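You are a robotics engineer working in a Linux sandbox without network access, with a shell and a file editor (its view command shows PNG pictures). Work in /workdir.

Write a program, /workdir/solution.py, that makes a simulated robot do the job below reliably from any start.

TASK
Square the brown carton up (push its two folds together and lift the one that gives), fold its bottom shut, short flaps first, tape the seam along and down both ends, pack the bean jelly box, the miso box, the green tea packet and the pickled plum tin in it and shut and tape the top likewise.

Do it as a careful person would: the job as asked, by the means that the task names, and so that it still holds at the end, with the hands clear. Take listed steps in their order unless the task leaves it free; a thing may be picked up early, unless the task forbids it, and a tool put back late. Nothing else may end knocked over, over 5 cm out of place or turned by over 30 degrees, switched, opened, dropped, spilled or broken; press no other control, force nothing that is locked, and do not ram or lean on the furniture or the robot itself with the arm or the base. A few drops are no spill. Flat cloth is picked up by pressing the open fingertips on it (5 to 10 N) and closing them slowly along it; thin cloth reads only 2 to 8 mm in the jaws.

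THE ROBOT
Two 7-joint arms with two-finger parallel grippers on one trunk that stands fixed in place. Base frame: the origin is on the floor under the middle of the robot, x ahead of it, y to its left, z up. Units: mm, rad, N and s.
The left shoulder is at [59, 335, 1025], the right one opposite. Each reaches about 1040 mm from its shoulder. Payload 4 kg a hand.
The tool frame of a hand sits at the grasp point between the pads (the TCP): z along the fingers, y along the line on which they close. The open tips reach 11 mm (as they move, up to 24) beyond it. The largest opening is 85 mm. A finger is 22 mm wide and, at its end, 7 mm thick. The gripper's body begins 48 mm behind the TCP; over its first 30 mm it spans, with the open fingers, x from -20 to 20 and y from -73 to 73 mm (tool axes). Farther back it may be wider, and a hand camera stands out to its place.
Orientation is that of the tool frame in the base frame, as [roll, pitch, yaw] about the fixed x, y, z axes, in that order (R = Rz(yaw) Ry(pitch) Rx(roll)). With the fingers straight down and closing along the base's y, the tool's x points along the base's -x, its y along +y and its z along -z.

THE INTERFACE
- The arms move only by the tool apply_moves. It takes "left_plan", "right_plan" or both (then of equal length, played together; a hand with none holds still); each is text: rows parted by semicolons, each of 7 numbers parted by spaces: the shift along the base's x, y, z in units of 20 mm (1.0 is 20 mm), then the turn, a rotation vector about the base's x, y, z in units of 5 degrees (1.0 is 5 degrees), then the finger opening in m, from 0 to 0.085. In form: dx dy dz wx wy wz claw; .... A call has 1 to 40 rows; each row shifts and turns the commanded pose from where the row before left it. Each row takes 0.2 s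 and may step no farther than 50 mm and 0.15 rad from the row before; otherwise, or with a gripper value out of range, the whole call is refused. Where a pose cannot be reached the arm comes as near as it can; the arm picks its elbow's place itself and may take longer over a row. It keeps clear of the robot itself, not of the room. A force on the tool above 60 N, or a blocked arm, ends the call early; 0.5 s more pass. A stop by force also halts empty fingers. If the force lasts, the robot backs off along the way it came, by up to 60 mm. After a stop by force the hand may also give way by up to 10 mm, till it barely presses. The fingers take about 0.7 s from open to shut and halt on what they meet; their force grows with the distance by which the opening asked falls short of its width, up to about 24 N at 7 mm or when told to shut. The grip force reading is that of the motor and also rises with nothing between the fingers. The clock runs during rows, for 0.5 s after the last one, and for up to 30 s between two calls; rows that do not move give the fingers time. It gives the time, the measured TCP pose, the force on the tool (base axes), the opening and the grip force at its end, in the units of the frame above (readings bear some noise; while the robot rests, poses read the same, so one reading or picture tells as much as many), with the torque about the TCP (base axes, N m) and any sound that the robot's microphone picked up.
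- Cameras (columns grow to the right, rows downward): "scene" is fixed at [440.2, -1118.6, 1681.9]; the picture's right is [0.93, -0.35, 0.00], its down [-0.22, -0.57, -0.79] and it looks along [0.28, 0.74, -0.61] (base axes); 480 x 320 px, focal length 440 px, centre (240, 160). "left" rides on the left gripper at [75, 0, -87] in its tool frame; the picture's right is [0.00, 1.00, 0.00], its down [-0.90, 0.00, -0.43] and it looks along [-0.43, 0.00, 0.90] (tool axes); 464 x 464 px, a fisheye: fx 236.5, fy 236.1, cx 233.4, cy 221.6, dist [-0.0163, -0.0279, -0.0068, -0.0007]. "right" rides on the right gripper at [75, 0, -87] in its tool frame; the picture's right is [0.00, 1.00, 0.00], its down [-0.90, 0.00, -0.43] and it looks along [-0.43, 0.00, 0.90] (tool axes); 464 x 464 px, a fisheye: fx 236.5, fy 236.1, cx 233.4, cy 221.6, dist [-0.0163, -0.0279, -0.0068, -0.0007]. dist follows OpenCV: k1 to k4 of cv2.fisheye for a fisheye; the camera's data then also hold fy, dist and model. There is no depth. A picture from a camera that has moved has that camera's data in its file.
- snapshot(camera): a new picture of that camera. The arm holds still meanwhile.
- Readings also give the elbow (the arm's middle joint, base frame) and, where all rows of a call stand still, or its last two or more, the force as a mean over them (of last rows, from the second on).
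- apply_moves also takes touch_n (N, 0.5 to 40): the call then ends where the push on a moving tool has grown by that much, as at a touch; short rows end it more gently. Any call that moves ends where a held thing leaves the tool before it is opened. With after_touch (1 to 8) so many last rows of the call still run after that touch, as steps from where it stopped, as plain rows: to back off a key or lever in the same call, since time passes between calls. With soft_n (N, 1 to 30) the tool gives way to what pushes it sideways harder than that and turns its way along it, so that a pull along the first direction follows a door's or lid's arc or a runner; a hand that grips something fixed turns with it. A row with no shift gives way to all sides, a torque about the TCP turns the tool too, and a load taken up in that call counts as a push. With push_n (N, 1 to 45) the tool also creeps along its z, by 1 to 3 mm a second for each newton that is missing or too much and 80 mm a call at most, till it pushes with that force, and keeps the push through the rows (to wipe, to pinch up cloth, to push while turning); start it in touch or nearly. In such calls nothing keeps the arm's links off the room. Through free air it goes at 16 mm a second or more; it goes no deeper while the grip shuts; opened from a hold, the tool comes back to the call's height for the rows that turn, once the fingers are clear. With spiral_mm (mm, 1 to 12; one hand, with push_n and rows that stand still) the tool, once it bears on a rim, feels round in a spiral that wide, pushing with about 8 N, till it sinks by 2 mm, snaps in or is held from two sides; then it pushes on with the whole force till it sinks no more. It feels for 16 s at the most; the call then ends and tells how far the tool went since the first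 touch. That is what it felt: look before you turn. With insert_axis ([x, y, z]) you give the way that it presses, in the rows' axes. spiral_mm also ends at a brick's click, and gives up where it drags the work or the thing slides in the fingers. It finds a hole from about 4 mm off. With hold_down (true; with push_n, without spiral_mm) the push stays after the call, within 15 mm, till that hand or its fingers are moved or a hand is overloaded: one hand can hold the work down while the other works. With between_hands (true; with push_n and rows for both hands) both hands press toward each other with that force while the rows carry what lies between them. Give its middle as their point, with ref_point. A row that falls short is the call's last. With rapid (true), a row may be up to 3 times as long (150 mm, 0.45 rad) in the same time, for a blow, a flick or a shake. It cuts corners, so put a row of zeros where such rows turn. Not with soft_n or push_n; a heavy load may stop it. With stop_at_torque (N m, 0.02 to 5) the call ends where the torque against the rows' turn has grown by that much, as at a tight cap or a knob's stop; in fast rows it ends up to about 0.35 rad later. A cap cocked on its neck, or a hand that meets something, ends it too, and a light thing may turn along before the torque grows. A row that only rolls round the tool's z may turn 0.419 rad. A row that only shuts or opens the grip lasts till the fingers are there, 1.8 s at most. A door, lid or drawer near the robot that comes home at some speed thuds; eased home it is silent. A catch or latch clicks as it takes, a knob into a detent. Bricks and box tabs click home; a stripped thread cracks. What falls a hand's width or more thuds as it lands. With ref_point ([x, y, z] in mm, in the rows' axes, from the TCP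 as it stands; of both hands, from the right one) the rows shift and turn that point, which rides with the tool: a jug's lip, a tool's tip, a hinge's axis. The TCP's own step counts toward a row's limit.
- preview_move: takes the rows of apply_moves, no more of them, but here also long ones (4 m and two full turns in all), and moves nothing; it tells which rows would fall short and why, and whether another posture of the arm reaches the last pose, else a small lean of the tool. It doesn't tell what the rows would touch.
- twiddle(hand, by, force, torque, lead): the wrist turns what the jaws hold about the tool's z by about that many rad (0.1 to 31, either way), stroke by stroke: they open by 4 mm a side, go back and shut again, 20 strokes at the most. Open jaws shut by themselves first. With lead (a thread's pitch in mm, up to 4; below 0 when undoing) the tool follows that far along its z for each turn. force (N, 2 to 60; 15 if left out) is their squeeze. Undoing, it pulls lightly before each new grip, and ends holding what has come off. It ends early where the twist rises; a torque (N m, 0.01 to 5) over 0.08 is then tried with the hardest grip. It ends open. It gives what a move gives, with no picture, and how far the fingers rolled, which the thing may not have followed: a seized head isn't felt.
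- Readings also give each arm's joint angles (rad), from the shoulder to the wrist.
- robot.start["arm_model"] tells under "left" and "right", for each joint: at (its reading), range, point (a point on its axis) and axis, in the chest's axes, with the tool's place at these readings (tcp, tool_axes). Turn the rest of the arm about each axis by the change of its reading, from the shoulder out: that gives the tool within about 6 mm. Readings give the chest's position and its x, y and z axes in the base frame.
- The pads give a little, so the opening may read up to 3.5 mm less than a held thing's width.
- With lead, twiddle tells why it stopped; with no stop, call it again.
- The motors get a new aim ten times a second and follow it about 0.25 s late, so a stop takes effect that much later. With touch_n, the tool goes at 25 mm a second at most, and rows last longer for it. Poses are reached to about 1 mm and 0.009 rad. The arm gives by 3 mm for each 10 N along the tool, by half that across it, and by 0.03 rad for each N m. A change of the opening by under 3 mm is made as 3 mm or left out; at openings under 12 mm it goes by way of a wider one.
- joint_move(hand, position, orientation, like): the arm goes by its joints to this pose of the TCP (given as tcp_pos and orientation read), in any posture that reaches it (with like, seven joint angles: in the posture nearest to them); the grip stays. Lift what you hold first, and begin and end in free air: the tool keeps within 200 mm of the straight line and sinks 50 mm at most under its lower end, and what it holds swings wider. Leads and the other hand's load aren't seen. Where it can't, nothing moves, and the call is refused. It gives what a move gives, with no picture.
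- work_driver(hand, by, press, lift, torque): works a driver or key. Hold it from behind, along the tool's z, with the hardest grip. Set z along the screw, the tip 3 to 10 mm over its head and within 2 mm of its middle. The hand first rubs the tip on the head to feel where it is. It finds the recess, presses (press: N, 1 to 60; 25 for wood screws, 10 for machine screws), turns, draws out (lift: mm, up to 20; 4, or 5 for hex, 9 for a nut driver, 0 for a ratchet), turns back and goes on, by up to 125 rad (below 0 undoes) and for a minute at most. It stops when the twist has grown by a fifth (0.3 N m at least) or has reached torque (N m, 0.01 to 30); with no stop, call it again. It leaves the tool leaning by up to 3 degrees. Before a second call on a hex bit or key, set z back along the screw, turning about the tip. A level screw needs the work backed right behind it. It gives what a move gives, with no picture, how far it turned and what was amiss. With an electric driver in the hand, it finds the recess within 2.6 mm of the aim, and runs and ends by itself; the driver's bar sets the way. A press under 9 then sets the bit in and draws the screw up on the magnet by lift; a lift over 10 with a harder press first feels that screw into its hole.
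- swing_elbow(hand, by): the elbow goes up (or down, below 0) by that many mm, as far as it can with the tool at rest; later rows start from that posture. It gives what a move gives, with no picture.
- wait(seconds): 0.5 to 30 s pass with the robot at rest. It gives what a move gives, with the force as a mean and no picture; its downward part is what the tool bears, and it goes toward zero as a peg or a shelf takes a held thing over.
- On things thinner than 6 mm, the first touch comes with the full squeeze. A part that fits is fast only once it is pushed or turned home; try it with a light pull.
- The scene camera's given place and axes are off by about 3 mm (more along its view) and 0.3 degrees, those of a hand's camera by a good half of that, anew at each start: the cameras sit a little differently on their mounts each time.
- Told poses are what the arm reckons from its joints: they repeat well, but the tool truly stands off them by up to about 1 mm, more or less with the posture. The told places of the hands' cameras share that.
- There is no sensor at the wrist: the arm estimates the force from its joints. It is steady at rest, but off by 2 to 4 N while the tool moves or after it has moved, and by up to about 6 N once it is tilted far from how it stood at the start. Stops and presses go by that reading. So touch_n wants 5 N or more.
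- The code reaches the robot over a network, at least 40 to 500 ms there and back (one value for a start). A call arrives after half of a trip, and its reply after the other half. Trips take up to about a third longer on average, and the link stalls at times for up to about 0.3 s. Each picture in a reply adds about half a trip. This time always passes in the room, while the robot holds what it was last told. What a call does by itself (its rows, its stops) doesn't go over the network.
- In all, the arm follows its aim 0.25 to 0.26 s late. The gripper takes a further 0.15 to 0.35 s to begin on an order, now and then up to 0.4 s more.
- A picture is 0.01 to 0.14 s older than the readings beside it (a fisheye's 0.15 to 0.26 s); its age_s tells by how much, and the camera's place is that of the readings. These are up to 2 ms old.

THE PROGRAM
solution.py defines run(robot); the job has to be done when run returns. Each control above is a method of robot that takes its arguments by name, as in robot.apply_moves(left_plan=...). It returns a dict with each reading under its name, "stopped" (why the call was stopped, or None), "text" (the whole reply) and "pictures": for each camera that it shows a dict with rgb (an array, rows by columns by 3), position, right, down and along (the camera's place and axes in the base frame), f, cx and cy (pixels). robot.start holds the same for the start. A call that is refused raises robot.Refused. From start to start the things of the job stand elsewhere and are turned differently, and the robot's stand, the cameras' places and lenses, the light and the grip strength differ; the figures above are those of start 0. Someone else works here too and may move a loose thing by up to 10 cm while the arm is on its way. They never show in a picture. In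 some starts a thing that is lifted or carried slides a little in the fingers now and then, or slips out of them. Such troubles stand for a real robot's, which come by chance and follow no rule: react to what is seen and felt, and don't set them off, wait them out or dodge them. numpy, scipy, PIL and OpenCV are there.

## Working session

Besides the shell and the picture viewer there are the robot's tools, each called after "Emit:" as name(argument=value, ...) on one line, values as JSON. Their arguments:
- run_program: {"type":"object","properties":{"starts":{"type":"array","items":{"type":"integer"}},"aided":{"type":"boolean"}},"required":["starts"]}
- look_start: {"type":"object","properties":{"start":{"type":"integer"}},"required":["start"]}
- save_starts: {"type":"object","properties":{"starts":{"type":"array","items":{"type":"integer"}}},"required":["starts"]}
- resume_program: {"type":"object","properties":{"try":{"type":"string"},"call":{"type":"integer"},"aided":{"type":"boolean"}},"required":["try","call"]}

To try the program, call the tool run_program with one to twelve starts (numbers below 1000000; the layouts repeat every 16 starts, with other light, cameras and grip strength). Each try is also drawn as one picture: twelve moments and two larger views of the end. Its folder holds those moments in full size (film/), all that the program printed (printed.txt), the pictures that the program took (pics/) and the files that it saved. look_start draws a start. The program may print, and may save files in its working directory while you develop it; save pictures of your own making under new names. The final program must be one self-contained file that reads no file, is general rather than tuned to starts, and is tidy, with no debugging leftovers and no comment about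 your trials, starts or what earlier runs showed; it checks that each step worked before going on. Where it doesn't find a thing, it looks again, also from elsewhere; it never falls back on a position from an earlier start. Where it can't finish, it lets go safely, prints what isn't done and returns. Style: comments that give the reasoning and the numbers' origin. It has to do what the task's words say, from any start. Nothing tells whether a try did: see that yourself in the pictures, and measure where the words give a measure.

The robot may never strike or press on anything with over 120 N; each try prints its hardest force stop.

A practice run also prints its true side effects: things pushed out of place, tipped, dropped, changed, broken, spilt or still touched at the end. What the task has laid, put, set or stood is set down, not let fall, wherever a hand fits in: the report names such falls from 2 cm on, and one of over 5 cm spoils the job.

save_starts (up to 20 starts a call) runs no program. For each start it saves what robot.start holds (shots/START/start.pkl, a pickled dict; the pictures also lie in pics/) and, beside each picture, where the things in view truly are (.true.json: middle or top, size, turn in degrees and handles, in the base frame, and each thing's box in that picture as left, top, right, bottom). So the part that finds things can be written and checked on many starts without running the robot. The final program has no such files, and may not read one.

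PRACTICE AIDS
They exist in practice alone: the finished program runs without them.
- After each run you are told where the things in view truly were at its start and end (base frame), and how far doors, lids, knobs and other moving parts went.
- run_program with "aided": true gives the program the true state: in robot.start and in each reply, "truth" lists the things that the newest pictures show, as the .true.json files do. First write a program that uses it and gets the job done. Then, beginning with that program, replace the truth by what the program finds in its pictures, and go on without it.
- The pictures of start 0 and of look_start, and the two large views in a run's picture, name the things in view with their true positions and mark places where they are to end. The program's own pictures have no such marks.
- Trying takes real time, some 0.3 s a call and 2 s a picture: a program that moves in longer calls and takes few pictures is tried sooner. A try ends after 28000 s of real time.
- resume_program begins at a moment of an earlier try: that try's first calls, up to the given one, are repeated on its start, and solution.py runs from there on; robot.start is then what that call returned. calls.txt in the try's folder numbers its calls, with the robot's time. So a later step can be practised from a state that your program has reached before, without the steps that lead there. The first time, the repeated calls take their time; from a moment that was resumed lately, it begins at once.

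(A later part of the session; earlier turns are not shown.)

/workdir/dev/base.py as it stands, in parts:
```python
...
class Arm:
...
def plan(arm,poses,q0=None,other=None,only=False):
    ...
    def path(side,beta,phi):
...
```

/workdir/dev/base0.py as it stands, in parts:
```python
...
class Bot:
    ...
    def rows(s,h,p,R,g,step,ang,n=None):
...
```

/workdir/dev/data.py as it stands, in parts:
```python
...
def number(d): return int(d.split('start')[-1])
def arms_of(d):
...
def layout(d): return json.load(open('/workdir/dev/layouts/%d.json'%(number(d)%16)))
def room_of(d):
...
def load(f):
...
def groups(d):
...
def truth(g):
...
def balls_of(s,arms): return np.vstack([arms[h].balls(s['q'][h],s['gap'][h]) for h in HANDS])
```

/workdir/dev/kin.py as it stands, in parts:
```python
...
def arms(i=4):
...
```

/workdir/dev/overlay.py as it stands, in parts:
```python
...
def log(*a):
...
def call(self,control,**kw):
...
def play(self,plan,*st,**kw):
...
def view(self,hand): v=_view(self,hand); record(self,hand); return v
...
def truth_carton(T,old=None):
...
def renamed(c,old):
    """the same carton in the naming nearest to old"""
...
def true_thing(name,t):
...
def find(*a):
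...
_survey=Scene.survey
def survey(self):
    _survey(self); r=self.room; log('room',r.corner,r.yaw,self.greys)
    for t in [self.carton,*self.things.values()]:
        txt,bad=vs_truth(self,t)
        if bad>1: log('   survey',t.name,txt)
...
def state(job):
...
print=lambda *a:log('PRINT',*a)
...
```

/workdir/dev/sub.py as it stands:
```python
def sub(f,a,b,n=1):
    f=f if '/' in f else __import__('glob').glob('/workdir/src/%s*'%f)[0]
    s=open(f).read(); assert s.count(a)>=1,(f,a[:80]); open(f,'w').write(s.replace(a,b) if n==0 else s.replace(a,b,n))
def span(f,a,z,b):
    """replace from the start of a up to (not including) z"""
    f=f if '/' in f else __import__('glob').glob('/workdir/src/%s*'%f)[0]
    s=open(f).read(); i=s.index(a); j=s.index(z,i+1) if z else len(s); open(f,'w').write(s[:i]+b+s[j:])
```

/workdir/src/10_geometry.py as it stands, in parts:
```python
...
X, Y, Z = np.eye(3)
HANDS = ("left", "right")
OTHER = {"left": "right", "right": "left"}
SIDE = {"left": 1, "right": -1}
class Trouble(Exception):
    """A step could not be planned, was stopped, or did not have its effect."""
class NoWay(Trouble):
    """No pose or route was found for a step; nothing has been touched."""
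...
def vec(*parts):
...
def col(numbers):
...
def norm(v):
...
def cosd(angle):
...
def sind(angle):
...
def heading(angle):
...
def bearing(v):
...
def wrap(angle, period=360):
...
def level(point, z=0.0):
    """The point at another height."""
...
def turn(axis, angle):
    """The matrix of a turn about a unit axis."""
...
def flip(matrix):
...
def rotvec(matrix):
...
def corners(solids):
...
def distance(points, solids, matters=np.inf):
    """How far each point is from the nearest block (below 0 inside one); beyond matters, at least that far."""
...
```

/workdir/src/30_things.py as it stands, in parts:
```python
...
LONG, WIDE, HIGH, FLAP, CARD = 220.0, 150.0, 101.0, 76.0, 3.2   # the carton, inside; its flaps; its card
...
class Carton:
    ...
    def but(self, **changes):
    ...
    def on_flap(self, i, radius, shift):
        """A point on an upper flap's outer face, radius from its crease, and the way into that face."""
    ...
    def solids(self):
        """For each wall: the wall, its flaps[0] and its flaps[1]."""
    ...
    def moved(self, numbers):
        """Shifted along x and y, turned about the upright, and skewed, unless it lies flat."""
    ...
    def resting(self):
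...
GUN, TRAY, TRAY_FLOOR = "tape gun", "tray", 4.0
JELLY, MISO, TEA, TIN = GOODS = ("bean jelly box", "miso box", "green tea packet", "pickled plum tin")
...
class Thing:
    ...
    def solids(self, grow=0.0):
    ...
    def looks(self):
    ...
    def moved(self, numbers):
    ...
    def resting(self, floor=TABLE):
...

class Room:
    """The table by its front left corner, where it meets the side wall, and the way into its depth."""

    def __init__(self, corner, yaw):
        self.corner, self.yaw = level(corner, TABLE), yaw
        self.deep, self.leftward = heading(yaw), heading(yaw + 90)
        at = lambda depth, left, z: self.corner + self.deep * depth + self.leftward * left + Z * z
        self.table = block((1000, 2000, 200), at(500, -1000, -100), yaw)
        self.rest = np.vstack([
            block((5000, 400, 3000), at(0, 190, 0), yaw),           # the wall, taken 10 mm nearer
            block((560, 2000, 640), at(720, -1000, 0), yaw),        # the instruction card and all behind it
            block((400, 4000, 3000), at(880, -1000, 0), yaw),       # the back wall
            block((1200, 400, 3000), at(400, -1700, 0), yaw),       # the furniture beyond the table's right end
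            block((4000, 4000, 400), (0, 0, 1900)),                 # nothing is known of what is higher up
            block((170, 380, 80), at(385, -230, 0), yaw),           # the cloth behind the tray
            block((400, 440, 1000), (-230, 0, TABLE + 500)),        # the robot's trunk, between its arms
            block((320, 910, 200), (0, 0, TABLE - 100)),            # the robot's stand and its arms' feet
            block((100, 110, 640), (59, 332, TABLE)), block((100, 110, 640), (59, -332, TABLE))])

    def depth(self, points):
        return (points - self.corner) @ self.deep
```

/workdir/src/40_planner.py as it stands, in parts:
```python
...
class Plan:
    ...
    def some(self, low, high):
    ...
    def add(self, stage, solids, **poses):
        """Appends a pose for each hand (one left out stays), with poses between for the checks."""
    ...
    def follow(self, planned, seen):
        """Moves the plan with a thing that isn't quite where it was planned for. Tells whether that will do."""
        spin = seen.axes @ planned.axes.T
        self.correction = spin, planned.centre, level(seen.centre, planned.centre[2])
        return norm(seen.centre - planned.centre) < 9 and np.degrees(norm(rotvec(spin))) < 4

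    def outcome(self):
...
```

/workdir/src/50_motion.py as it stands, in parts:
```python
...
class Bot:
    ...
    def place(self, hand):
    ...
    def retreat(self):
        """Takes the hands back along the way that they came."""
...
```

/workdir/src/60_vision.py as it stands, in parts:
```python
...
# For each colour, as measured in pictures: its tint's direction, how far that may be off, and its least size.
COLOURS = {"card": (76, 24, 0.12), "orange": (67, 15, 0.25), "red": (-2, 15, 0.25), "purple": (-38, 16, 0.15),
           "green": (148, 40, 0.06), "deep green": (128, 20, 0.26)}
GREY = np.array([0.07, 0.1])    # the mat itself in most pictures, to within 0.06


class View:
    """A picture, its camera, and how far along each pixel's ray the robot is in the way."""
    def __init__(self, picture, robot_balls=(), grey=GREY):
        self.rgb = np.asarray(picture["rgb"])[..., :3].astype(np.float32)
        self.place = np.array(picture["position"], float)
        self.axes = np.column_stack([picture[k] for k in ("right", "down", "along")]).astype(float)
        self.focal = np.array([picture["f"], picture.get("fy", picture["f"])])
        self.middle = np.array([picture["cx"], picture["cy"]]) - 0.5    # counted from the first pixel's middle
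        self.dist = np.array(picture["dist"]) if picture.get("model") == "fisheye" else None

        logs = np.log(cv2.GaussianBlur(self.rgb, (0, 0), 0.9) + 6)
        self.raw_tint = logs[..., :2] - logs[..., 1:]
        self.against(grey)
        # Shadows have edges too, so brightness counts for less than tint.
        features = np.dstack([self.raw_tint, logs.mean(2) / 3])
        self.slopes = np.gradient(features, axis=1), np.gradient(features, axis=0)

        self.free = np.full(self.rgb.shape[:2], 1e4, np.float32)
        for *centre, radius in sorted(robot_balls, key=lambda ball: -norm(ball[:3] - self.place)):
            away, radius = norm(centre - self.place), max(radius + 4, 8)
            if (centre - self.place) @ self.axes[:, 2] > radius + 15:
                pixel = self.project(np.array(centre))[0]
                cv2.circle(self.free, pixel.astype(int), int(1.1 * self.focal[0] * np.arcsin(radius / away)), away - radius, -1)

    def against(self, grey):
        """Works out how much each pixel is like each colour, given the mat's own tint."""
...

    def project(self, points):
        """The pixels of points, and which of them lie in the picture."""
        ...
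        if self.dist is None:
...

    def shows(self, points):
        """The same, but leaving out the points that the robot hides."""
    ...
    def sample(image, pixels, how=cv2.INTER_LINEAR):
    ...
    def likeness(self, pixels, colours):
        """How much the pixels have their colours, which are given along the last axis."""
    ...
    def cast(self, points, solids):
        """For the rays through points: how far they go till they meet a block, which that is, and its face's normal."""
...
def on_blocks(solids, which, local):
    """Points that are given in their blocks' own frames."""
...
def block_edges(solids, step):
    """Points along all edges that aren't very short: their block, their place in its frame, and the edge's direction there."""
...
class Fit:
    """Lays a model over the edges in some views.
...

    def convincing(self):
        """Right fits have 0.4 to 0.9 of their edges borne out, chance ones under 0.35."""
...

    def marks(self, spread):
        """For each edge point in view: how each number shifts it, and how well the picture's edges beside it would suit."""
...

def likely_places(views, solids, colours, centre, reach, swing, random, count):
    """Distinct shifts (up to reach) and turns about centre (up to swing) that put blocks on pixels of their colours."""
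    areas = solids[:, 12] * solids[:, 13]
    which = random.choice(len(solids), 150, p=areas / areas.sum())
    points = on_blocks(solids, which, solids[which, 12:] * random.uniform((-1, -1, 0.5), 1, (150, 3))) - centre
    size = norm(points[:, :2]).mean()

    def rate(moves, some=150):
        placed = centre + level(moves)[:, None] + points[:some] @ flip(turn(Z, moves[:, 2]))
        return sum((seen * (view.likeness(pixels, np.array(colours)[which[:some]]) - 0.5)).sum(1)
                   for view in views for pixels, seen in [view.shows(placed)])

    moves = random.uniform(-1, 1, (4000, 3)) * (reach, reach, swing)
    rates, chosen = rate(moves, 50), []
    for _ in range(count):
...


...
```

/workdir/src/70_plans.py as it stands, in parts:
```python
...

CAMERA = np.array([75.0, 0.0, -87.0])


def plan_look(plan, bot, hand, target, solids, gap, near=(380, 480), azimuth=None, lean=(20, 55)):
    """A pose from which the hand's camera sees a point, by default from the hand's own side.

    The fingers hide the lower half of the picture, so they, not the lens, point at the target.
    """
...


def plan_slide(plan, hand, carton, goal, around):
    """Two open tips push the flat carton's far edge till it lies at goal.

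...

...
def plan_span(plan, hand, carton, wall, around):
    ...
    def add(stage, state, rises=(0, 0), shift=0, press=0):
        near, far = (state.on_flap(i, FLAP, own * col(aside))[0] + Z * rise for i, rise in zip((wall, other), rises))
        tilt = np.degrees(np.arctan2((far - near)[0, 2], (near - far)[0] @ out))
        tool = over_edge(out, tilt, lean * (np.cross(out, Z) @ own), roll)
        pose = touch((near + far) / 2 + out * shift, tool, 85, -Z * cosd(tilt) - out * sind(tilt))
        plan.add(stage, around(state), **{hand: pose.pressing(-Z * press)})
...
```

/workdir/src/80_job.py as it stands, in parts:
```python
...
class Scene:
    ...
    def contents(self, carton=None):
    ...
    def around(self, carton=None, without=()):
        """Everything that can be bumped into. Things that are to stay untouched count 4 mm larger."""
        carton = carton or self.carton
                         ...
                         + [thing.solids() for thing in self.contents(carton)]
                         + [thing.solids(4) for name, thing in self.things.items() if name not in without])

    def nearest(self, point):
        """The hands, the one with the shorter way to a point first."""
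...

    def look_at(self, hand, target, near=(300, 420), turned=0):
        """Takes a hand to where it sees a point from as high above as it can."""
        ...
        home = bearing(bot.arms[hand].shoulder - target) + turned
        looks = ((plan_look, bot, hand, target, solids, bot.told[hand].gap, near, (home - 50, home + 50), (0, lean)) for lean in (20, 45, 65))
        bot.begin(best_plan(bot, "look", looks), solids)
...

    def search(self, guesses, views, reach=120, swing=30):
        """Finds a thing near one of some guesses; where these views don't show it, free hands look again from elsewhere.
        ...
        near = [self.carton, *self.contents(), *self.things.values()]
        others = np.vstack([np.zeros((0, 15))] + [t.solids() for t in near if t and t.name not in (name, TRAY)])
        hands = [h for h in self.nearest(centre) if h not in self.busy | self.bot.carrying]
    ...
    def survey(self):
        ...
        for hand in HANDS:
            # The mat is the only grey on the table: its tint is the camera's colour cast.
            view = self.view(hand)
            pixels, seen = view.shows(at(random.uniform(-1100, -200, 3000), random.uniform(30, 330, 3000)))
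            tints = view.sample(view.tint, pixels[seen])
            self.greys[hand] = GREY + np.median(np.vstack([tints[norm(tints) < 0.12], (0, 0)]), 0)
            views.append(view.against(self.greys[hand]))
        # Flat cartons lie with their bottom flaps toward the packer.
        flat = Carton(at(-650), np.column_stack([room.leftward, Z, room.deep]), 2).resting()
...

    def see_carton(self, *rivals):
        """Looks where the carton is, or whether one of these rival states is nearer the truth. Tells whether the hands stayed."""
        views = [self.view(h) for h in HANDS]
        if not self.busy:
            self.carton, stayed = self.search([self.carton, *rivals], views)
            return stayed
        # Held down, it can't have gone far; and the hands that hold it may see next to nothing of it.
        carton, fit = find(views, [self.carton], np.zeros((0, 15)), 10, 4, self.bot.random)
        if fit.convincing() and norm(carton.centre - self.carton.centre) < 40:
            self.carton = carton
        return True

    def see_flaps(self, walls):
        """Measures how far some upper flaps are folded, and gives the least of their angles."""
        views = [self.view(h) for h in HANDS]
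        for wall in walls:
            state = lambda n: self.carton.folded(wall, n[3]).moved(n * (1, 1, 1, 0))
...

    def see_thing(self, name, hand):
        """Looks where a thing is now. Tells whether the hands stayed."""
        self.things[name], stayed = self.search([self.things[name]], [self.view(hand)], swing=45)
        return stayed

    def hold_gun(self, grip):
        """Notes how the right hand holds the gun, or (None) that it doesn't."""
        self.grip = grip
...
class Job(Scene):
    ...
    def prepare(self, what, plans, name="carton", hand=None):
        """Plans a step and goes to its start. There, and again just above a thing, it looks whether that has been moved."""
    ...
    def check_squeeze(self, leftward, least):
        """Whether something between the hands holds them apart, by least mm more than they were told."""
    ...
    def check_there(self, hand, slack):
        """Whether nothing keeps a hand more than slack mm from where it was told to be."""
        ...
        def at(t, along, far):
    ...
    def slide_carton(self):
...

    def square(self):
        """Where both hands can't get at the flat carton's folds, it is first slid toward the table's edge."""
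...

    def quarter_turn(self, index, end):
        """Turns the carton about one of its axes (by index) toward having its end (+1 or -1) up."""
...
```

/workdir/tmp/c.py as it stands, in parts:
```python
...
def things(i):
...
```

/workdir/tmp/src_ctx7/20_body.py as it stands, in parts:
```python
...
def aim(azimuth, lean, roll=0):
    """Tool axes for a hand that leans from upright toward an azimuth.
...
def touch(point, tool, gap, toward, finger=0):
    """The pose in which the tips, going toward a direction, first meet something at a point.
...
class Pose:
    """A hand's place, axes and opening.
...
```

```bash
cd /workdir && python3 - <<'EOF'
import sys; sys.path.insert(0,'dev')
from sub import *
sub('60','''        logs = np.log(cv2.GaussianBlur(self.rgb, (0, 0), 0.9) + 6)
''','''        # The cameras squeeze what is nearly white together; the second term draws it apart again.
        smooth = cv2.GaussianBlur(self.rgb, (0, 0), 0.9)
        logs = np.log(smooth + 6) - 0.15 * np.log(1.04 - smooth / 255)
''')
sub('60','''GREY = np.array([0.07, 0.1])    # the mat itself in most pictures, to within 0.06
''','''GREY, WOOD = np.array([0.08, 0.12]), np.array([0.21, 0.26])     # the mat itself, to within 0.17; the table's tint
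''')
sub('60','''    def project(self, points):''','''    def grey(self, points):
        """The camera's colour cast, from points all over the table: the mat's is the common tint that goes with the wood's."""
        pixels, seen = self.shows(points)
        tints = self.sample(self.raw_tint, pixels[seen])
        common = lambda offset, within: (cdist(tints + offset, tints) < within).sum(1)
        return tints[(common(0, 0.025) * (common(WOOD, 0.06) + 5) * (norm(tints - GREY) < 0.2)).argmax()]

    def project(self, points):''')
span('80','''            # The mat is the only grey''','''        # Flat cartons lie''','''            view = self.view(hand)
            self.greys[hand] = view.grey(at(random.uniform(-1350, -20, 3000), random.uniform(30, 400, 3000)))
            views.append(view.against(self.greys[hand]))
''')
span('70','''    The fingers hide the lower half''','''def plan_slide''','''    The fingers hide the picture's lower part, so the target is put 15 degrees above its middle.
    """
    if azimuth is None:
        home = bearing(bot.arms[hand].shoulder - target)
        azimuth = sorted((home, home - SIDE[hand] * 70))
    tool, away = aim(plan.some(*azimuth), plan.some(*lean), plan.some(-180, 180)), plan.some(*near)
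    plan.add("look", solids, **{hand: Pose(target - tool @ SIGHT * col(away) - tool @ CAMERA, tool, gap)})


''')
sub('70','CAMERA = np.array([75.0, 0.0, -87.0])','CAMERA, SIGHT = np.array([75.0, 0.0, -87.0]), vec(-sind(10), 0, cosd(10))    # in the tool frame')
EOF
cat >> dev/data.py <<'EOF'
def greys(d):
    room=room_of(d); arms=arms_of(d); rng=np.random.default_rng(0); out={}
    for f in sorted(glob.glob(d+'/shot*.pkl'))[:2]:
        s=load(f); out[s['cam']]=View(s['pic'],balls_of(s,arms)).grey(room.corner+room.deep*rng.uniform(30,400,(3000,1))-room.leftward*rng.uniform(20,1350,(3000,1)))
    return out
def views_of(g,arms,grey): return [View(s['pic'],balls_of(s,arms),grey[s['cam']]) for s in g if s['cam']!='scene']
def draw(views,solids):
    ims=[]
    for v in views:
        im=np.ascontiguousarray(v.rgb[...,::-1].astype(np.uint8)); im[v.free<1e4]//=2; im[v.free<1e4,0]+=60
        w,l,_=block_edges(solids,6); p=on_blocks(solids,w,l); px,ok=v.shows(p); ok&=v.cast(p,solids)[0]>norm(p-v.place)-2.5
        for x,y in px[ok]: cv2.circle(im,(int(round(x)),int(round(y))),0,(255,255,0))
        ims.append(im)
    return ims
def show(ims,cols=4):
    cols=min(cols,len(ims)); ims=ims+[ims[0]*0]*(-len(ims)%cols); cv2.imwrite('/workdir/tmp/m.png',np.vstack([np.hstack(ims[k:k+cols]) for k in range(0,len(ims),cols)]))
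EOF
cat > tmp/c3.py <<'EOF'
import sys; sys.path.insert(0,'dev')
from data import *
rng=np.random.default_rng(0); rows=pickle.load(open('tmp/tints.pkl','rb')); H={}
def tint(c): l=np.log(c+6)-.15*np.log(1.04-c/255); return l[:2]-l[1:]
for d in sorted(glob.glob('runs/053_*')+glob.glob('runs/048_*')):
    g_=greys(d); arms=arms_of(d); o=''
    for h in HANDS:
        m=[r[2]['mat'] for r in rows if r[0]==number(d) and r[1]==h and r[2]['mat'] is not None]
        o+=' %s %s'%(np.round(g_[h]*100),[np.round((g_[h]-tint(x))*100).astype(int).tolist() for x in m])
    if number(d)>99: print(d[-3:],o)
    for g in groups(d)[3::3]:
        c=truth_carton(truth(g))
        if c is None: continue
        c.flaps=np.nan_to_num(c.flaps); S=c.solids(); k=rng.integers(12,size=600); p=on_blocks(S,k,S[k,12:]*np.column_stack([rng.uniform(-.8,.8,(600,2)),rng.choice([-1,1],600)]))
        for v in views_of(g,arms,g_):
            px,ok=v.shows(p); ok&=v.cast(p,S)[0]>norm(p-v.place)-1
            if ok.sum()>20: H.setdefault(c.skew>20,[]).append(np.column_stack([v.sample(v.tint,px[ok]),v.sample(v.rgb,px[ok])[:,0]]))
for k,v in H.items():
    t=np.vstack(v)
    for lo,hi in((0,60),(60,120),(120,200),(200,235),(235,256)):
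        x=t[(t[:,2]>=lo)&(t[:,2]<hi),:2]
        if len(x)>20: print(k,lo,len(x),np.percentile(bearing(x),[2,10,50,90,98]).round(),np.round(100*np.percentile(norm(x),[2,10,50,90,98])))
EOF
python3 tmp/c3.py
```

```text
100  [3. 9.] [[0, 1]] [ 7. 11.] [[0, 0]]
101  [ 8. 10.] [[-1, -1]] [4. 9.] [[-1, -1]]
102  [ 8. 11.] [[-2, -1]] [12. 13.] [[1, -1]]
103  [11. 11.] [[0, 0]] [6. 7.] [[0, 0]]
104  [10. 11.] [[0, 0]] [10.  7.] [[2, 0]]
105  [10. 14.] [[0, -1]] [ 8. 13.] [[-1, -1]]
106  [ 7. 12.] [[1, 1]] [4. 9.] [[-2, -1]]
107  [ 5. 12.] [[0, -1]] [ 7. 13.] [[-1, -1]]
108  [ 6. 10.] [[0, 0]] [11. 16.] [[0, 0]]
109  [ 5. 12.] [[-1, -1]] [0. 5.] [[-1, 0]]
110  [19. 12.] [[0, -1]] [3. 3.] [[-1, -1]]
115  [11. 14.] [[0, -1]] [ 5. 10.] [[-1, 0]]
True 0 2073 [38. 50. 55. 58. 61.] [13. 31. 43. 57. 63.]
True 60 16622 [46. 51. 54. 56. 59.] [12. 28. 41. 49. 52.]
True 120 9603 [41. 53. 57. 59. 61.] [ 6. 29. 38. 45. 50.]
True 200 2266 [50. 53. 57. 59. 62.] [19. 23. 33. 36. 55.]
True 235 727 [40. 43. 51. 56. 64.] [22. 27. 35. 41. 90.]
False 120 909 [55. 56. 58. 60. 61.] [28. 31. 34. 36. 39.]
False 200 1322 [50. 54. 57. 61. 62.] [25. 29. 34. 37. 39.]
False 235 561 [44. 46. 51. 56. 62.] [29. 34. 38. 42. 44.]
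```

```bash
cd /workdir && python3 - <<'EOF'
import sys; sys.path.insert(0,'dev')
from sub import *
span('60','COLOURS = {','GREY, WOOD','''COLOURS = {"card": (60, 24, 0.16), "orange": (54, 18, 0.3), "red": (-1, 18, 0.28), "purple": (-38, 16, 0.2),
           "green": (136, 36, 0.08), "deep green": (133, 18, 0.3)}
''')
EOF
cat > tmp/v5.py <<'EOF'
# benchmark: right fits against wrong ones
import sys,time; sys.path.insert(0,'dev')
from data import *
none=np.zeros((0,15)); rng=np.random.default_rng(0)
def case(tag,t,V,oth,reach=120,swing=30):
    k=2 if t.name=='carton' and abs(t.axes[2,0])>.5 else 0
    err=lambda th:[*(th.centre-t.centre)[:2],wrap(bearing(th.axes[:,k])-bearing(t.axes[:,k]),360 if t.name==GUN else 180)*(t.name!=TIN),getattr(th,'skew',0)-getattr(t,'skew',0)]
    fit=lambda m:Fit(V,lambda n:t.moved(n).looks(),t.colours,m,(8,8,5,3),oth,rng)
    r=fit(np.zeros(4)); g=t.moved(np.r_[heading(rng.uniform(0,360))[:2]*rng.uniform(0,100),rng.uniform(-20,20),0]); th,f=find(V,[g],oth,reach,swing,rng)
    W=[fit((*m,0)) for m in likely_places(V,t.looks(),t.colours,t.centre,150,90,rng,5)]+[fit((*heading(a)[:2]*35,0,0)) for a in(bearing(t.axes[:,k]),bearing(t.axes[:,k])+90)]
    W=[w for w in W if norm(w.numbers[:2])>12 or abs(err(t.moved(w.numbers))[2])>10]; w=max(W,key=lambda w:w.worth*(w.grasp>2.5))
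    s=lambda f:(f.support,f.worth,f.grasp)
    return (t.name,tag,err(t.moved(r.numbers)),s(r),err(th),s(f),err(t.moved(w.numbers)),s(w))
def work(d):
    arms=arms_of(d); grey=greys(d); rows=[]; gs=groups(d); L=layout(d)['T']; first=[s for g in gs[:2] for s in g][:2]
    V=views_of(first,arms,grey); c=truth_carton(L); c.flaps=np.nan_to_num(c.flaps)
    for t in [c]+[true_thing(n,L[n]) for n in ('red tape gun','green tray',*GOODS)]: rows.append(case((number(d),first[1]['n'],'survey'),t,V,none,200,60))
    for g in gs[2::1 if number(d)>99 else 2]:
        T=truth(g); c=truth_carton(T); st=g[0]['step']; jobs=[]
        if g[0]['cam']=='scene': continue
        if c is not None and g[0]['carton'] and len(g)>1: c=renamed(c,g[0]['carton']); jobs.append((c,g[-2:] if g[-1]['cam']!='scene' else g[:2]))
        if 'gun' in st and 'red tape gun' in T and T['red tape gun']['centre'][2]<775: jobs.append((true_thing('gun',T['red tape gun']),g))
        if st.startswith('pack') and st[9:] in T and not (rows and rows[-1][0]==st[9:]): jobs.append((true_thing(st[9:],T[st[9:]]),g))
        for t,gg in jobs:
            oth=none if t.name=='carton' else np.vstack([none]+[true_thing(n,T[n]).solids() for n in GOODS if n in T and n!=t.name]+([c.but(flaps=np.nan_to_num(c.flaps)).solids()] if c is not None else []))
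            rows.append(case((number(d),gg[-1]['n'],st[:10]),t,views_of(gg,arms,grey),oth))
    return rows
if len(sys.argv)>1:
    from multiprocessing import Pool
    R=sum(Pool(2).map(work,sorted(sum([glob.glob('runs/%s_*'%r) for r in sys.argv[1].split(',')],[])),1),[]); pickle.dump(R,open('tmp/v5.pkl','wb'))
R=pickle.load(open('tmp/v5.pkl','rb')); np.set_printoptions(precision=2)
ok=lambda s:Fit.convincing(type('F',(),dict(zip(('support','worth','grasp'),s))))
for n in ('carton',GUN,TRAY,*GOODS):
    r=[x for x in R if x[0]==n]; e=np.array([x[4] for x in r]); good=(norm(e[:,:2])<8)&(abs(e[:,2])<5); P=lambda k,q:np.percentile([x[k] for x in r],q,axis=0).T.ravel()
    print(n,len(r),'found',good.sum(),'rms',np.sqrt((e[good]**2).mean(0)),'right',P(3,[0,5,50]),'wrong',P(7,[50,95,100]),'accepts wrong',sum(ok(x[7]) for x in r))
    for x,k in zip(r,good):
        if not k or not ok(x[5]): print('   ','MISS' if not k else 'weak',x[1],np.round(x[4]),'%.2f %.0f %.0f'%x[5],'ACCEPTED'*bool(ok(x[5])),'| right %.2f %.0f %.0f'%x[3])
EOF
time python3 tmp/v5.py 053,048
```

```text
carton 231 found 225 rms [1.69 1.55 0.51 0.75] right [  0.44   0.49   0.62  33.51  68.88 126.67   4.99  11.51  36.61] wrong [  0.35   0.52   0.59  36.28  82.54 146.48  11.45  39.33  76.28] accepts wrong 105
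    MISS (0, 36, 'stand the ') [34.  6. 38. -0.] 0.39 42 16 ACCEPTED | right 0.76 82 17
    MISS (1, 34, 'stand the ') [40. 17. 34. -0.] 0.32 23 12  | right 0.65 68 6
    MISS (12, 50, 'stand the ') [ 35. -26.  45.  -0.] 0.40 47 18 ACCEPTED | right 0.63 62 12
    MISS (3, 46, 'stand the ') [ 36. -21.  46.   0.] 0.31 22 19  | right 0.64 58 7
    MISS (105, 43, 'stand the ') [-14. -17.  18.  -0.] 0.35 23 14  | right 0.72 61 32
    MISS (115, 50, 'stand the ') [ 51.  -7. -48.  -1.] 0.39 62 27 ACCEPTED | right 0.78 76 7
tape gun 37 found 28 rms [2.96 2.54 0.89 0.  ] right [ 0.4   0.54  0.73 57.   61.96 79.58  4.03  9.09 13.13] wrong [  0.57   0.72   0.81  52.91 113.81 137.68   0.97  14.83  16.52] accepts wrong 8
    MISS (1, 5, 'survey') [  7. -10.   7.   0.] 0.81 105 15 ACCEPTED | right 0.81 103 14
    MISS (10, 6, 'survey') [13.  8. 16.  0.] 0.46 75 14 ACCEPTED | right 0.40 60 4
    MISS (2, 5, 'survey') [6. 5. 3. 0.] 0.86 96 13 ACCEPTED | right 0.85 94 14
    MISS (3, 6, 'survey') [ -3.   7. -14.   0.] 0.72 139 18 ACCEPTED | right 0.73 109 15
    MISS (103, 5, 'survey') [  8. -12.   6.   0.] 0.70 81 12 ACCEPTED | right 0.69 78 12
    MISS (106, 6, 'survey') [12.  4. 16.  0.] 0.55 109 14 ACCEPTED | right 0.49 84 4
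    MISS (107, 6, 'survey') [ 8.  4. -1.  0.] 0.71 163 19 ACCEPTED | right 0.71 164 19
    MISS (109, 4, 'survey') [10.  0. -6.  0.] 0.54 72 11 ACCEPTED | right 0.55 76 11
    MISS (115, 6, 'survey') [ -2.   4. -14.   0.] 0.70 118 16 ACCEPTED | right 0.69 88 13
tray 24 found 24 rms [2.49 2.21 0.44 0.  ] right [ 0.47  0.52  0.65 17.66 25.07 30.36 11.13 11.46 13.92] wrong [ 0.38  0.44  0.49 10.12 15.67 17.9   5.4   8.53  9.68] accepts wrong 7
bean jelly box 28 found 28 rms [2.2  1.98 0.44 0.  ] right [ 0.46  0.5   0.67 30.11 31.39 40.79 10.79 11.23 15.31] wrong [ 0.37  0.54  0.57 11.7  23.13 26.08  5.41  7.29  7.91] accepts wrong 13
miso box 28 found 20 rms [1.61 1.63 0.63 0.  ] right [ 0.58  0.6   0.79 28.94 32.05 35.83 11.45 11.94 15.25] wrong [ 0.38  0.51  0.54  9.74 24.57 29.98  4.66  9.19  9.99] accepts wrong 10
    MISS (0, 201, 'pack the m') [129. 116. -31.   0.] 0.18 -7 5  | right 0.90 32 13
    MISS (1, 5, 'survey') [-47.   1.  17.   0.] 0.16 -5 1  | right 0.72 29 12
    MISS (10, 6, 'survey') [ 19. -19. -10.   0.] 0.31 5 3  | right 0.81 36 16
    MISS (11, 6, 'survey') [-200.  143.  -88.    0.] 0.18 -6 3  | right 0.77 39 17
    MISS (103, 5, 'survey') [-35.  25.  -0.   0.] 0.16 -5 2  | right 0.75 37 17
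    MISS (106, 6, 'survey') [ 35. -34.   3.   0.] 0.33 6 4  | right 0.86 39 18
    MISS (107, 6, 'survey') [-181.  155.    1.    0.] 0.17 -8 3  | right 0.58 33 11
    MISS (109, 4, 'survey') [-13.  18.  -0.   0.] 0.40 9 4  | right 0.86 37 14
green tea packet 28 found 28 rms [1.98 2.18 0.49 0.  ] right [ 0.51  0.53  0.77 20.59 21.95 31.36  9.14  9.64 12.59] wrong [ 0.37  0.57  0.59  8.76 20.97 26.73  5.32  9.48 11.79] accepts wrong 10
pickled plum tin 28 found 28 rms [1.57 2.04 0.   0.  ] right [ 0.53  0.58  0.79 29.5  30.02 33.83  0.99  1.98 21.12] wrong [ 0.12  0.21  0.21 -8.41 -3.64 -2.67  1.54  3.74  4.35] accepts wrong 0
real	7m36.807s
user	14m34.758s
sys	0m2.987s
```

```bash
cd /workdir && python3 - <<'EOF'
import sys; sys.path.insert(0,'dev')
from sub import *
span('60','def likely_places','''    moves = random.uniform(-1, 1, (4000''','''def likely_places(views, solids, colours, centre, reach, swing, random, count):
    """Distinct shifts (up to reach) and turns about centre (up to swing) that fill the blocks' outline, and no more, with their colours."""
    areas, size = solids[:, 12] * solids[:, 13], norm(level(corners(solids) - centre)).mean() / 2
    which = random.choice(len(solids), 200, p=areas / areas.sum())
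    points = on_blocks(solids, which, (solids[which, 12:] + size / 2) * random.uniform(-1, 1, (200, 3)))
    hits = [view.cast(points, solids)[:2] for view in views]
    expected = [(np.where(far < 1e4, 1, -1), np.array(colours)[np.where(far < 1e4, first, which)]) for far, first in hits]

    def rate(moves, some=200):
        placed = centre + level(moves)[:, None] + (points[:some] - centre) @ flip(turn(Z, moves[:, 2]))
        return sum((seen * (view.likeness(pixels, colour[:some]) - 0.5)) @ sign[:some]
                   for view, (sign, colour) in zip(views, expected) for pixels, seen in [view.shows(placed)])

''')
sub('60','rate(moves, 50)','rate(moves, 70)')
span('60','    def convincing(self):','    def marks(','''    def convincing(self, support=0.44):
        """Right fits have 0.44 to 0.9 of their edges borne out; wrong ones that line up with some of them, about 0.35."""
        return self.support > support and self.worth > 12 and self.grasp > 2.5

''')
EOF
python3 - <<'EOF'
import sys; sys.path.insert(0,'/workdir/dev')
from data import *
for d in sorted(glob.glob('/workdir/runs/048_*')+glob.glob('/workdir/runs/053_*')):
    T=truth([load(f) for f in sorted(glob.glob(d+'/shot*.pkl'))[:2]]); L=layout(d)
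    if L['T']['red tape gun']['centre']!=T['red tape gun']['centre']:
        print(d[-3:],L['T']['red tape gun']['centre'],L['T']['red tape gun']['yaw'],T['red tape gun']['centre'],T['red tape gun']['yaw']); L['T']['red tape gun']=T['red tape gun']; json.dump(L,open('/workdir/dev/layouts/%d.json'%(number(d)%16),'w'))
EOF
sed -i 's/for g in gs\[2::1 if number(d)>99 else 2\]:/for g in gs[2::1 if number(d)>99 else 4]:/' tmp/v5.py; time python3 tmp/v5.py 053,048
```

```text
rt0 [703.672950947405, -489.37614841614766, 769] 14.737087165209907 [709.0, -487.0, 769.0] 15.0
rt1 [687.3758138750466, -464.32882305487544, 769] 5.086339773893248 [692.0, -473.0, 769.0] 11.0
t10 [845.5060856507685, 140.12257492438584, 769] 45.73528482890236 [858.0, 145.0, 769.0] 61.0
t11 [894.4584225710059, 142.2740498995317, 769] 36.844196317158676 [900.0, 148.0, 769.0] 35.0
t12 [124.5972460828478, -885.4413461678341, 769] -54.025005168436834 [122.0, -889.0, 769.0] -54.0
t13 [914.596200819389, 87.79365704598806, 769] 48.56082050008359 [922.0, 88.0, 769.0] 45.0
rt2 [688.3967111598087, -491.1570219624396, 769] -2.8642602357365283 [696.0, -488.0, 769.0] 0.0
rt3 [137.34434096378047, -927.7430556223153, 769] -40.22937975477237 [138.0, -922.0, 769.0] -55.0
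rt5 [721.6473532705461, -467.9089753657647, 769] -14.318943162193912 [723.0, -473.0, 769.0] -13.0
rt8 [167.27983535013416, -838.3198860368512, 769] -51.68668351907216 [164.0, -836.0, 769.0] -51.0
103 [705.3467432489721, -481.6443986844823, 769] -5.213450654249936 [715.0, -490.0, 769.0] 0.0
110 [716.0, -436.0, 769.0] -3.0 [717.0, -435.0, 769.0] -3.0multiprocessing.pool.RemoteTraceback: 
"""
Traceback (most recent call last):
  File "/workdir/tmp/v5.py", line 26, in work
    rows.append(case((number(d),gg[-1]['n'],st[:10]),t,views_of(gg,arms,grey),oth))
                ~~~~^^^^^^^^^^^^^^^^^^^^^^^^^^^^^^^^^^^^^^^^^^^^^^^^^^^^^^^^^^^^^^
  File "/workdir/tmp/v5.py", line 11, in case
    W=[w for w in W if norm(w.numbers[:2])>12 or abs(err(t.moved(w.numbers))[2])>10]; w=max(W,key=lambda w:w.worth*(w.grasp>2.5))
                                                                                        ~~~^^^^^^^^^^^^^^^^^^^^^^^^^^^^^^^^^^^^^^
ValueError: max() iterable argument is empty
"""

The above exception was the direct cause of the following exception:

Traceback (most recent call last):
  File "/workdir/tmp/v5.py", line 30, in <module>
    R=sum(Pool(2).map(work,sorted(sum([glob.glob('runs/%s_*'%r) for r in sys.argv[1].split(',')],[])),1),[]); pickle.dump(R,open('tmp/v5.pkl','wb'))
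          ~~~~~~~~~~~^^^^^^^^^^^^^^^^^^^^^^^^^^^^^^^^^^^^^^^^^^^^^^^^^^^^^^^^^^^^^^^^^^^^^^^^^^^^^^^^^^^
ValueError: max() iterable argument is empty

real	6m5.147s
user	11m28.340s
sys	0m4.854s
```

```bash
cd /workdir && sed -i 's/w=max(W,key=lambda w:w.worth\*(w.grasp>2.5))/w=max(W or [fit((300,0,0,0))],key=lambda w:w.worth*(w.grasp>2.5))/' tmp/v5.py && (timeout 900 python3 tmp/v5.py 053,048 > tmp/v5.txt 2>&1 &) ; sleep 5; python3 - <<'EOF'
import sys; sys.path.insert(0,'dev')
from sub import *
sub('30','''class Room:''','''def near(one, other, mm=8, degrees=4):
    return norm(one.centre - other.centre) < mm and np.degrees(norm(rotvec(one.axes @ other.axes.T))) < degrees


class Room:''')
sub('40','''        spin = seen.axes @ planned.axes.T
        self.correction = spin, planned.centre, level(seen.centre, planned.centre[2])
        return norm(seen.centre - planned.centre) < 9 and np.degrees(norm(rotvec(spin))) < 4
''','''        self.correction = seen.axes @ planned.axes.T, planned.centre, level(seen.centre, planned.centre[2])
        return near(planned, seen)
''')
sub('80','''Things that are to stay untouched count 4 mm larger."""''','''Things that are to stay untouched count larger, by what they may be off."""''')
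sub('80','''[thing.solids(4) for name, thing''','''[thing.solids(9 if name == TRAY else 4) for name, thing''')
sub('80','''    def look_at(self, hand, target, near=(300, 420), turned=0):''','''    def look_at(self, hand, target, turned=0):''')
sub('80','''bot.told[hand].gap, near, (home''','''bot.told[hand].gap, (300, 420), (home''')
sub('70','''gap, near=(380, 480), azimuth''','''gap, away=(380, 480), azimuth''')
sub('70','''plan.some(*near)''','''plan.some(*away)''')
sub('70','''        near, far = (state.on_flap(i, FLAP, own * col(aside))[0] + Z * rise for i, rise in zip((wall, other), rises))
        tilt = np.degrees(np.arctan2((far - near)[0, 2], (near - far)[0] @ out))''','''        one, two = (state.on_flap(i, FLAP, own * col(aside))[0] + Z * rise for i, rise in zip((wall, other), rises))
        tilt = np.degrees(np.arctan2((two - one)[0, 2], (one - two)[0] @ out))''')
sub('70','touch((near + far) / 2 + out * shift','touch((one + two) / 2 + out * shift')
span('80','    def search(self','    def survey(self','''    def hiding(self, name):
        """The blocks that may hide a thing."""
        others = [self.carton, *self.contents(), *self.things.values()]
        return np.vstack([NOTHING] + [thing.solids() for thing in others if thing and thing.name not in (name, TRAY)])

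    def search(self, guesses, views, reach=120, swing=30):
        """Finds a thing near one of some guesses; where these views don't show it, free hands look again from elsewhere.

        Gives the thing, and whether the hands could stay where they were.
        """
        name, centre = guesses[0].name, guesses[0].centre
        hands = [h for h in self.nearest(centre) if h not in self.busy | self.bot.carrying]
        for again, turned in enumerate((0, 60, -60, 0, 120, None)):
            thing, fit = find(views, guesses, self.hiding(name), reach + 40 * again, min(swing + 30 * again, 180), self.bot.random)
            # It takes less to show that a thing is where it was.
            if fit.convincing(0.33 if near(thing, guesses[0]) else 0.44 - 0.015 * again):
                return thing, not again
            if turned is None or not hands:
                raise Trouble("I could not find the " + name)
            hand = hands[again // 3 % len(hands)]
            with contextlib.suppress(NoWay):
                self.look_at(hand, centre, turned)
            views = [self.view(hand)]

    def review(self, views, but):
        """Looks at whatever else lies near the hands. Tells whether all of it is still where it was."""
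        still = True
        for name, thing in self.things.items():
            if name != but and min(distance(self.bot.place(h), thing.solids()) for h in HANDS) < 170:
                seen, fit = find(views, [thing], self.hiding(name), 110, 30, self.bot.random)
                if fit.convincing(0.55):
                    self.things[name], still = seen, still and near(seen, thing, 8, 180 if name == TIN else 6)
        return still

''')
span('80','    def see_carton(self','    def see_flaps','''    def see_carton(self, *rivals):
        """Looks where the carton is, or whether one of these rival states is nearer the truth.

        Tells whether the hands, and the things beside them, have stayed where they were.
        """
        views = [self.view(h) for h in HANDS]
        if not self.busy:
            self.carton, stayed = self.search([self.carton, *rivals], views)
            return stayed and self.review(views, "carton")
        # Held down, it can't have gone far; and the hands that hold it may see next to nothing of it.
        carton, fit = find(views, [self.carton], NOTHING, 10, 4, self.bot.random)
        if fit.convincing() and near(carton, self.carton, 40, 15):
            self.carton = carton
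        return True

''')
span('80','    def see_thing(self','    def hold_gun','''    def see_thing(self, name, hand):
        """The same for any other thing."""
        views = [self.view(hand)]
        self.things[name], stayed = self.search([self.things[name]], views, swing=45)
        return stayed and self.review(views, name)

''')
sub('80','np.zeros((0, 15))','NOTHING',0)
sub('10','''HANDS = ("left", "right")''','''NOTHING = np.zeros((0, 15))     # no blocks
HANDS = ("left", "right")''')
span('80','    def square(self):','    def quarter_turn','''    def lift_fold(self, higher):
        """Pushes the flat carton's folds together and lifts the one that gives, with the right tips so many mm higher than usual."""
        bot = self.bot
        plan, leftward = self.prepare("square the carton", self.squarings), self.carton.axes[:, 0]
        bot.play(plan, "down")
        bot.play(plan, "low", step=4)
        if not all(self.check_there(h, 4) for h in HANDS):
            bot.retreat()
            raise NoWay("something lies beside the carton's folds")
        # Heights count to a millimetre here, so the arms' own small misses are made up for.
        shift = {h: Z * (bot.told[h].place[2] - bot.place(h)[2] + higher * (h == "right")) for h in HANDS}
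        for stage, least in (("squeeze", 8), ("crack", 6)):
            bot.play(plan, stage, shift=shift, step=3)
            if not self.check_squeeze(leftward, least):
                bot.retreat()
                return
        bot.play(plan, "raise", step=7, angle=0.06)
        bot.play(plan, "let go", step=25)
        bot.play(plan, "beyond", step=8)
        bot.call("wait", seconds=15)    # card creeps: the creases take their set only after some seconds
        bot.play(plan, "back", step=8)
        bot.play(plan, "leave")
        flat, self.carton = self.carton, plan.outcome().but(skew=88).resting()
        self.see_carton(flat)

    def square(self):
        """A tip that is too high passes over the fold, one that is too low gives it no lever: so other heights are tried.

        Where the hands can't get at both folds, the carton is first slid toward the table's edge.
        """
        heights = [0, -1.3, 1.3, -2.6, 0]
        for _ in range(8):
            if self.carton.skew > 70 or not heights:
                break
            try:
                self.lift_fold(heights[0])
                del heights[0]
            except NoWay:
                self.slide_carton()
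        if self.carton.skew < 70:
            raise Trouble("the carton's fold did not give")

''')
EOF
grep -n "near\b" src/*.py | grep -v '"near"' | grep -E "near ?=|near\[|, near|near\)" | cut -c1-150
```

```text
src/10_geometry.py:134:    near = least <= max(matters, least.min())
src/40_planner.py:35:            near = np.resize(self.parent.draws[len(self.draws)][self.parent.elite], self.count)
src/60_vision.py:138:                near = np.minimum(marks @ np.exp(-(self.OFFSETS[:, None] - self.OFFSETS) ** 2 / (2 * blur ** 2)), 1)
src/60_vision.py:141:                found = near[each, np.clip(np.rint(steps @ slopes * 2).astype(int) + 40, 0, 80)]
src/60_vision.py:206:            near = best + np.vstack([0 * Z, random.normal(0, step, (40, 3)) * (1, 1, np.degrees(1 / size))])
src/60_vision.py:207:            best = near[rate(near).argmax()]
src/70_plans.py:270:    The left hand will then spread its fingers aslant over the seam to hold both flaps, near the
```

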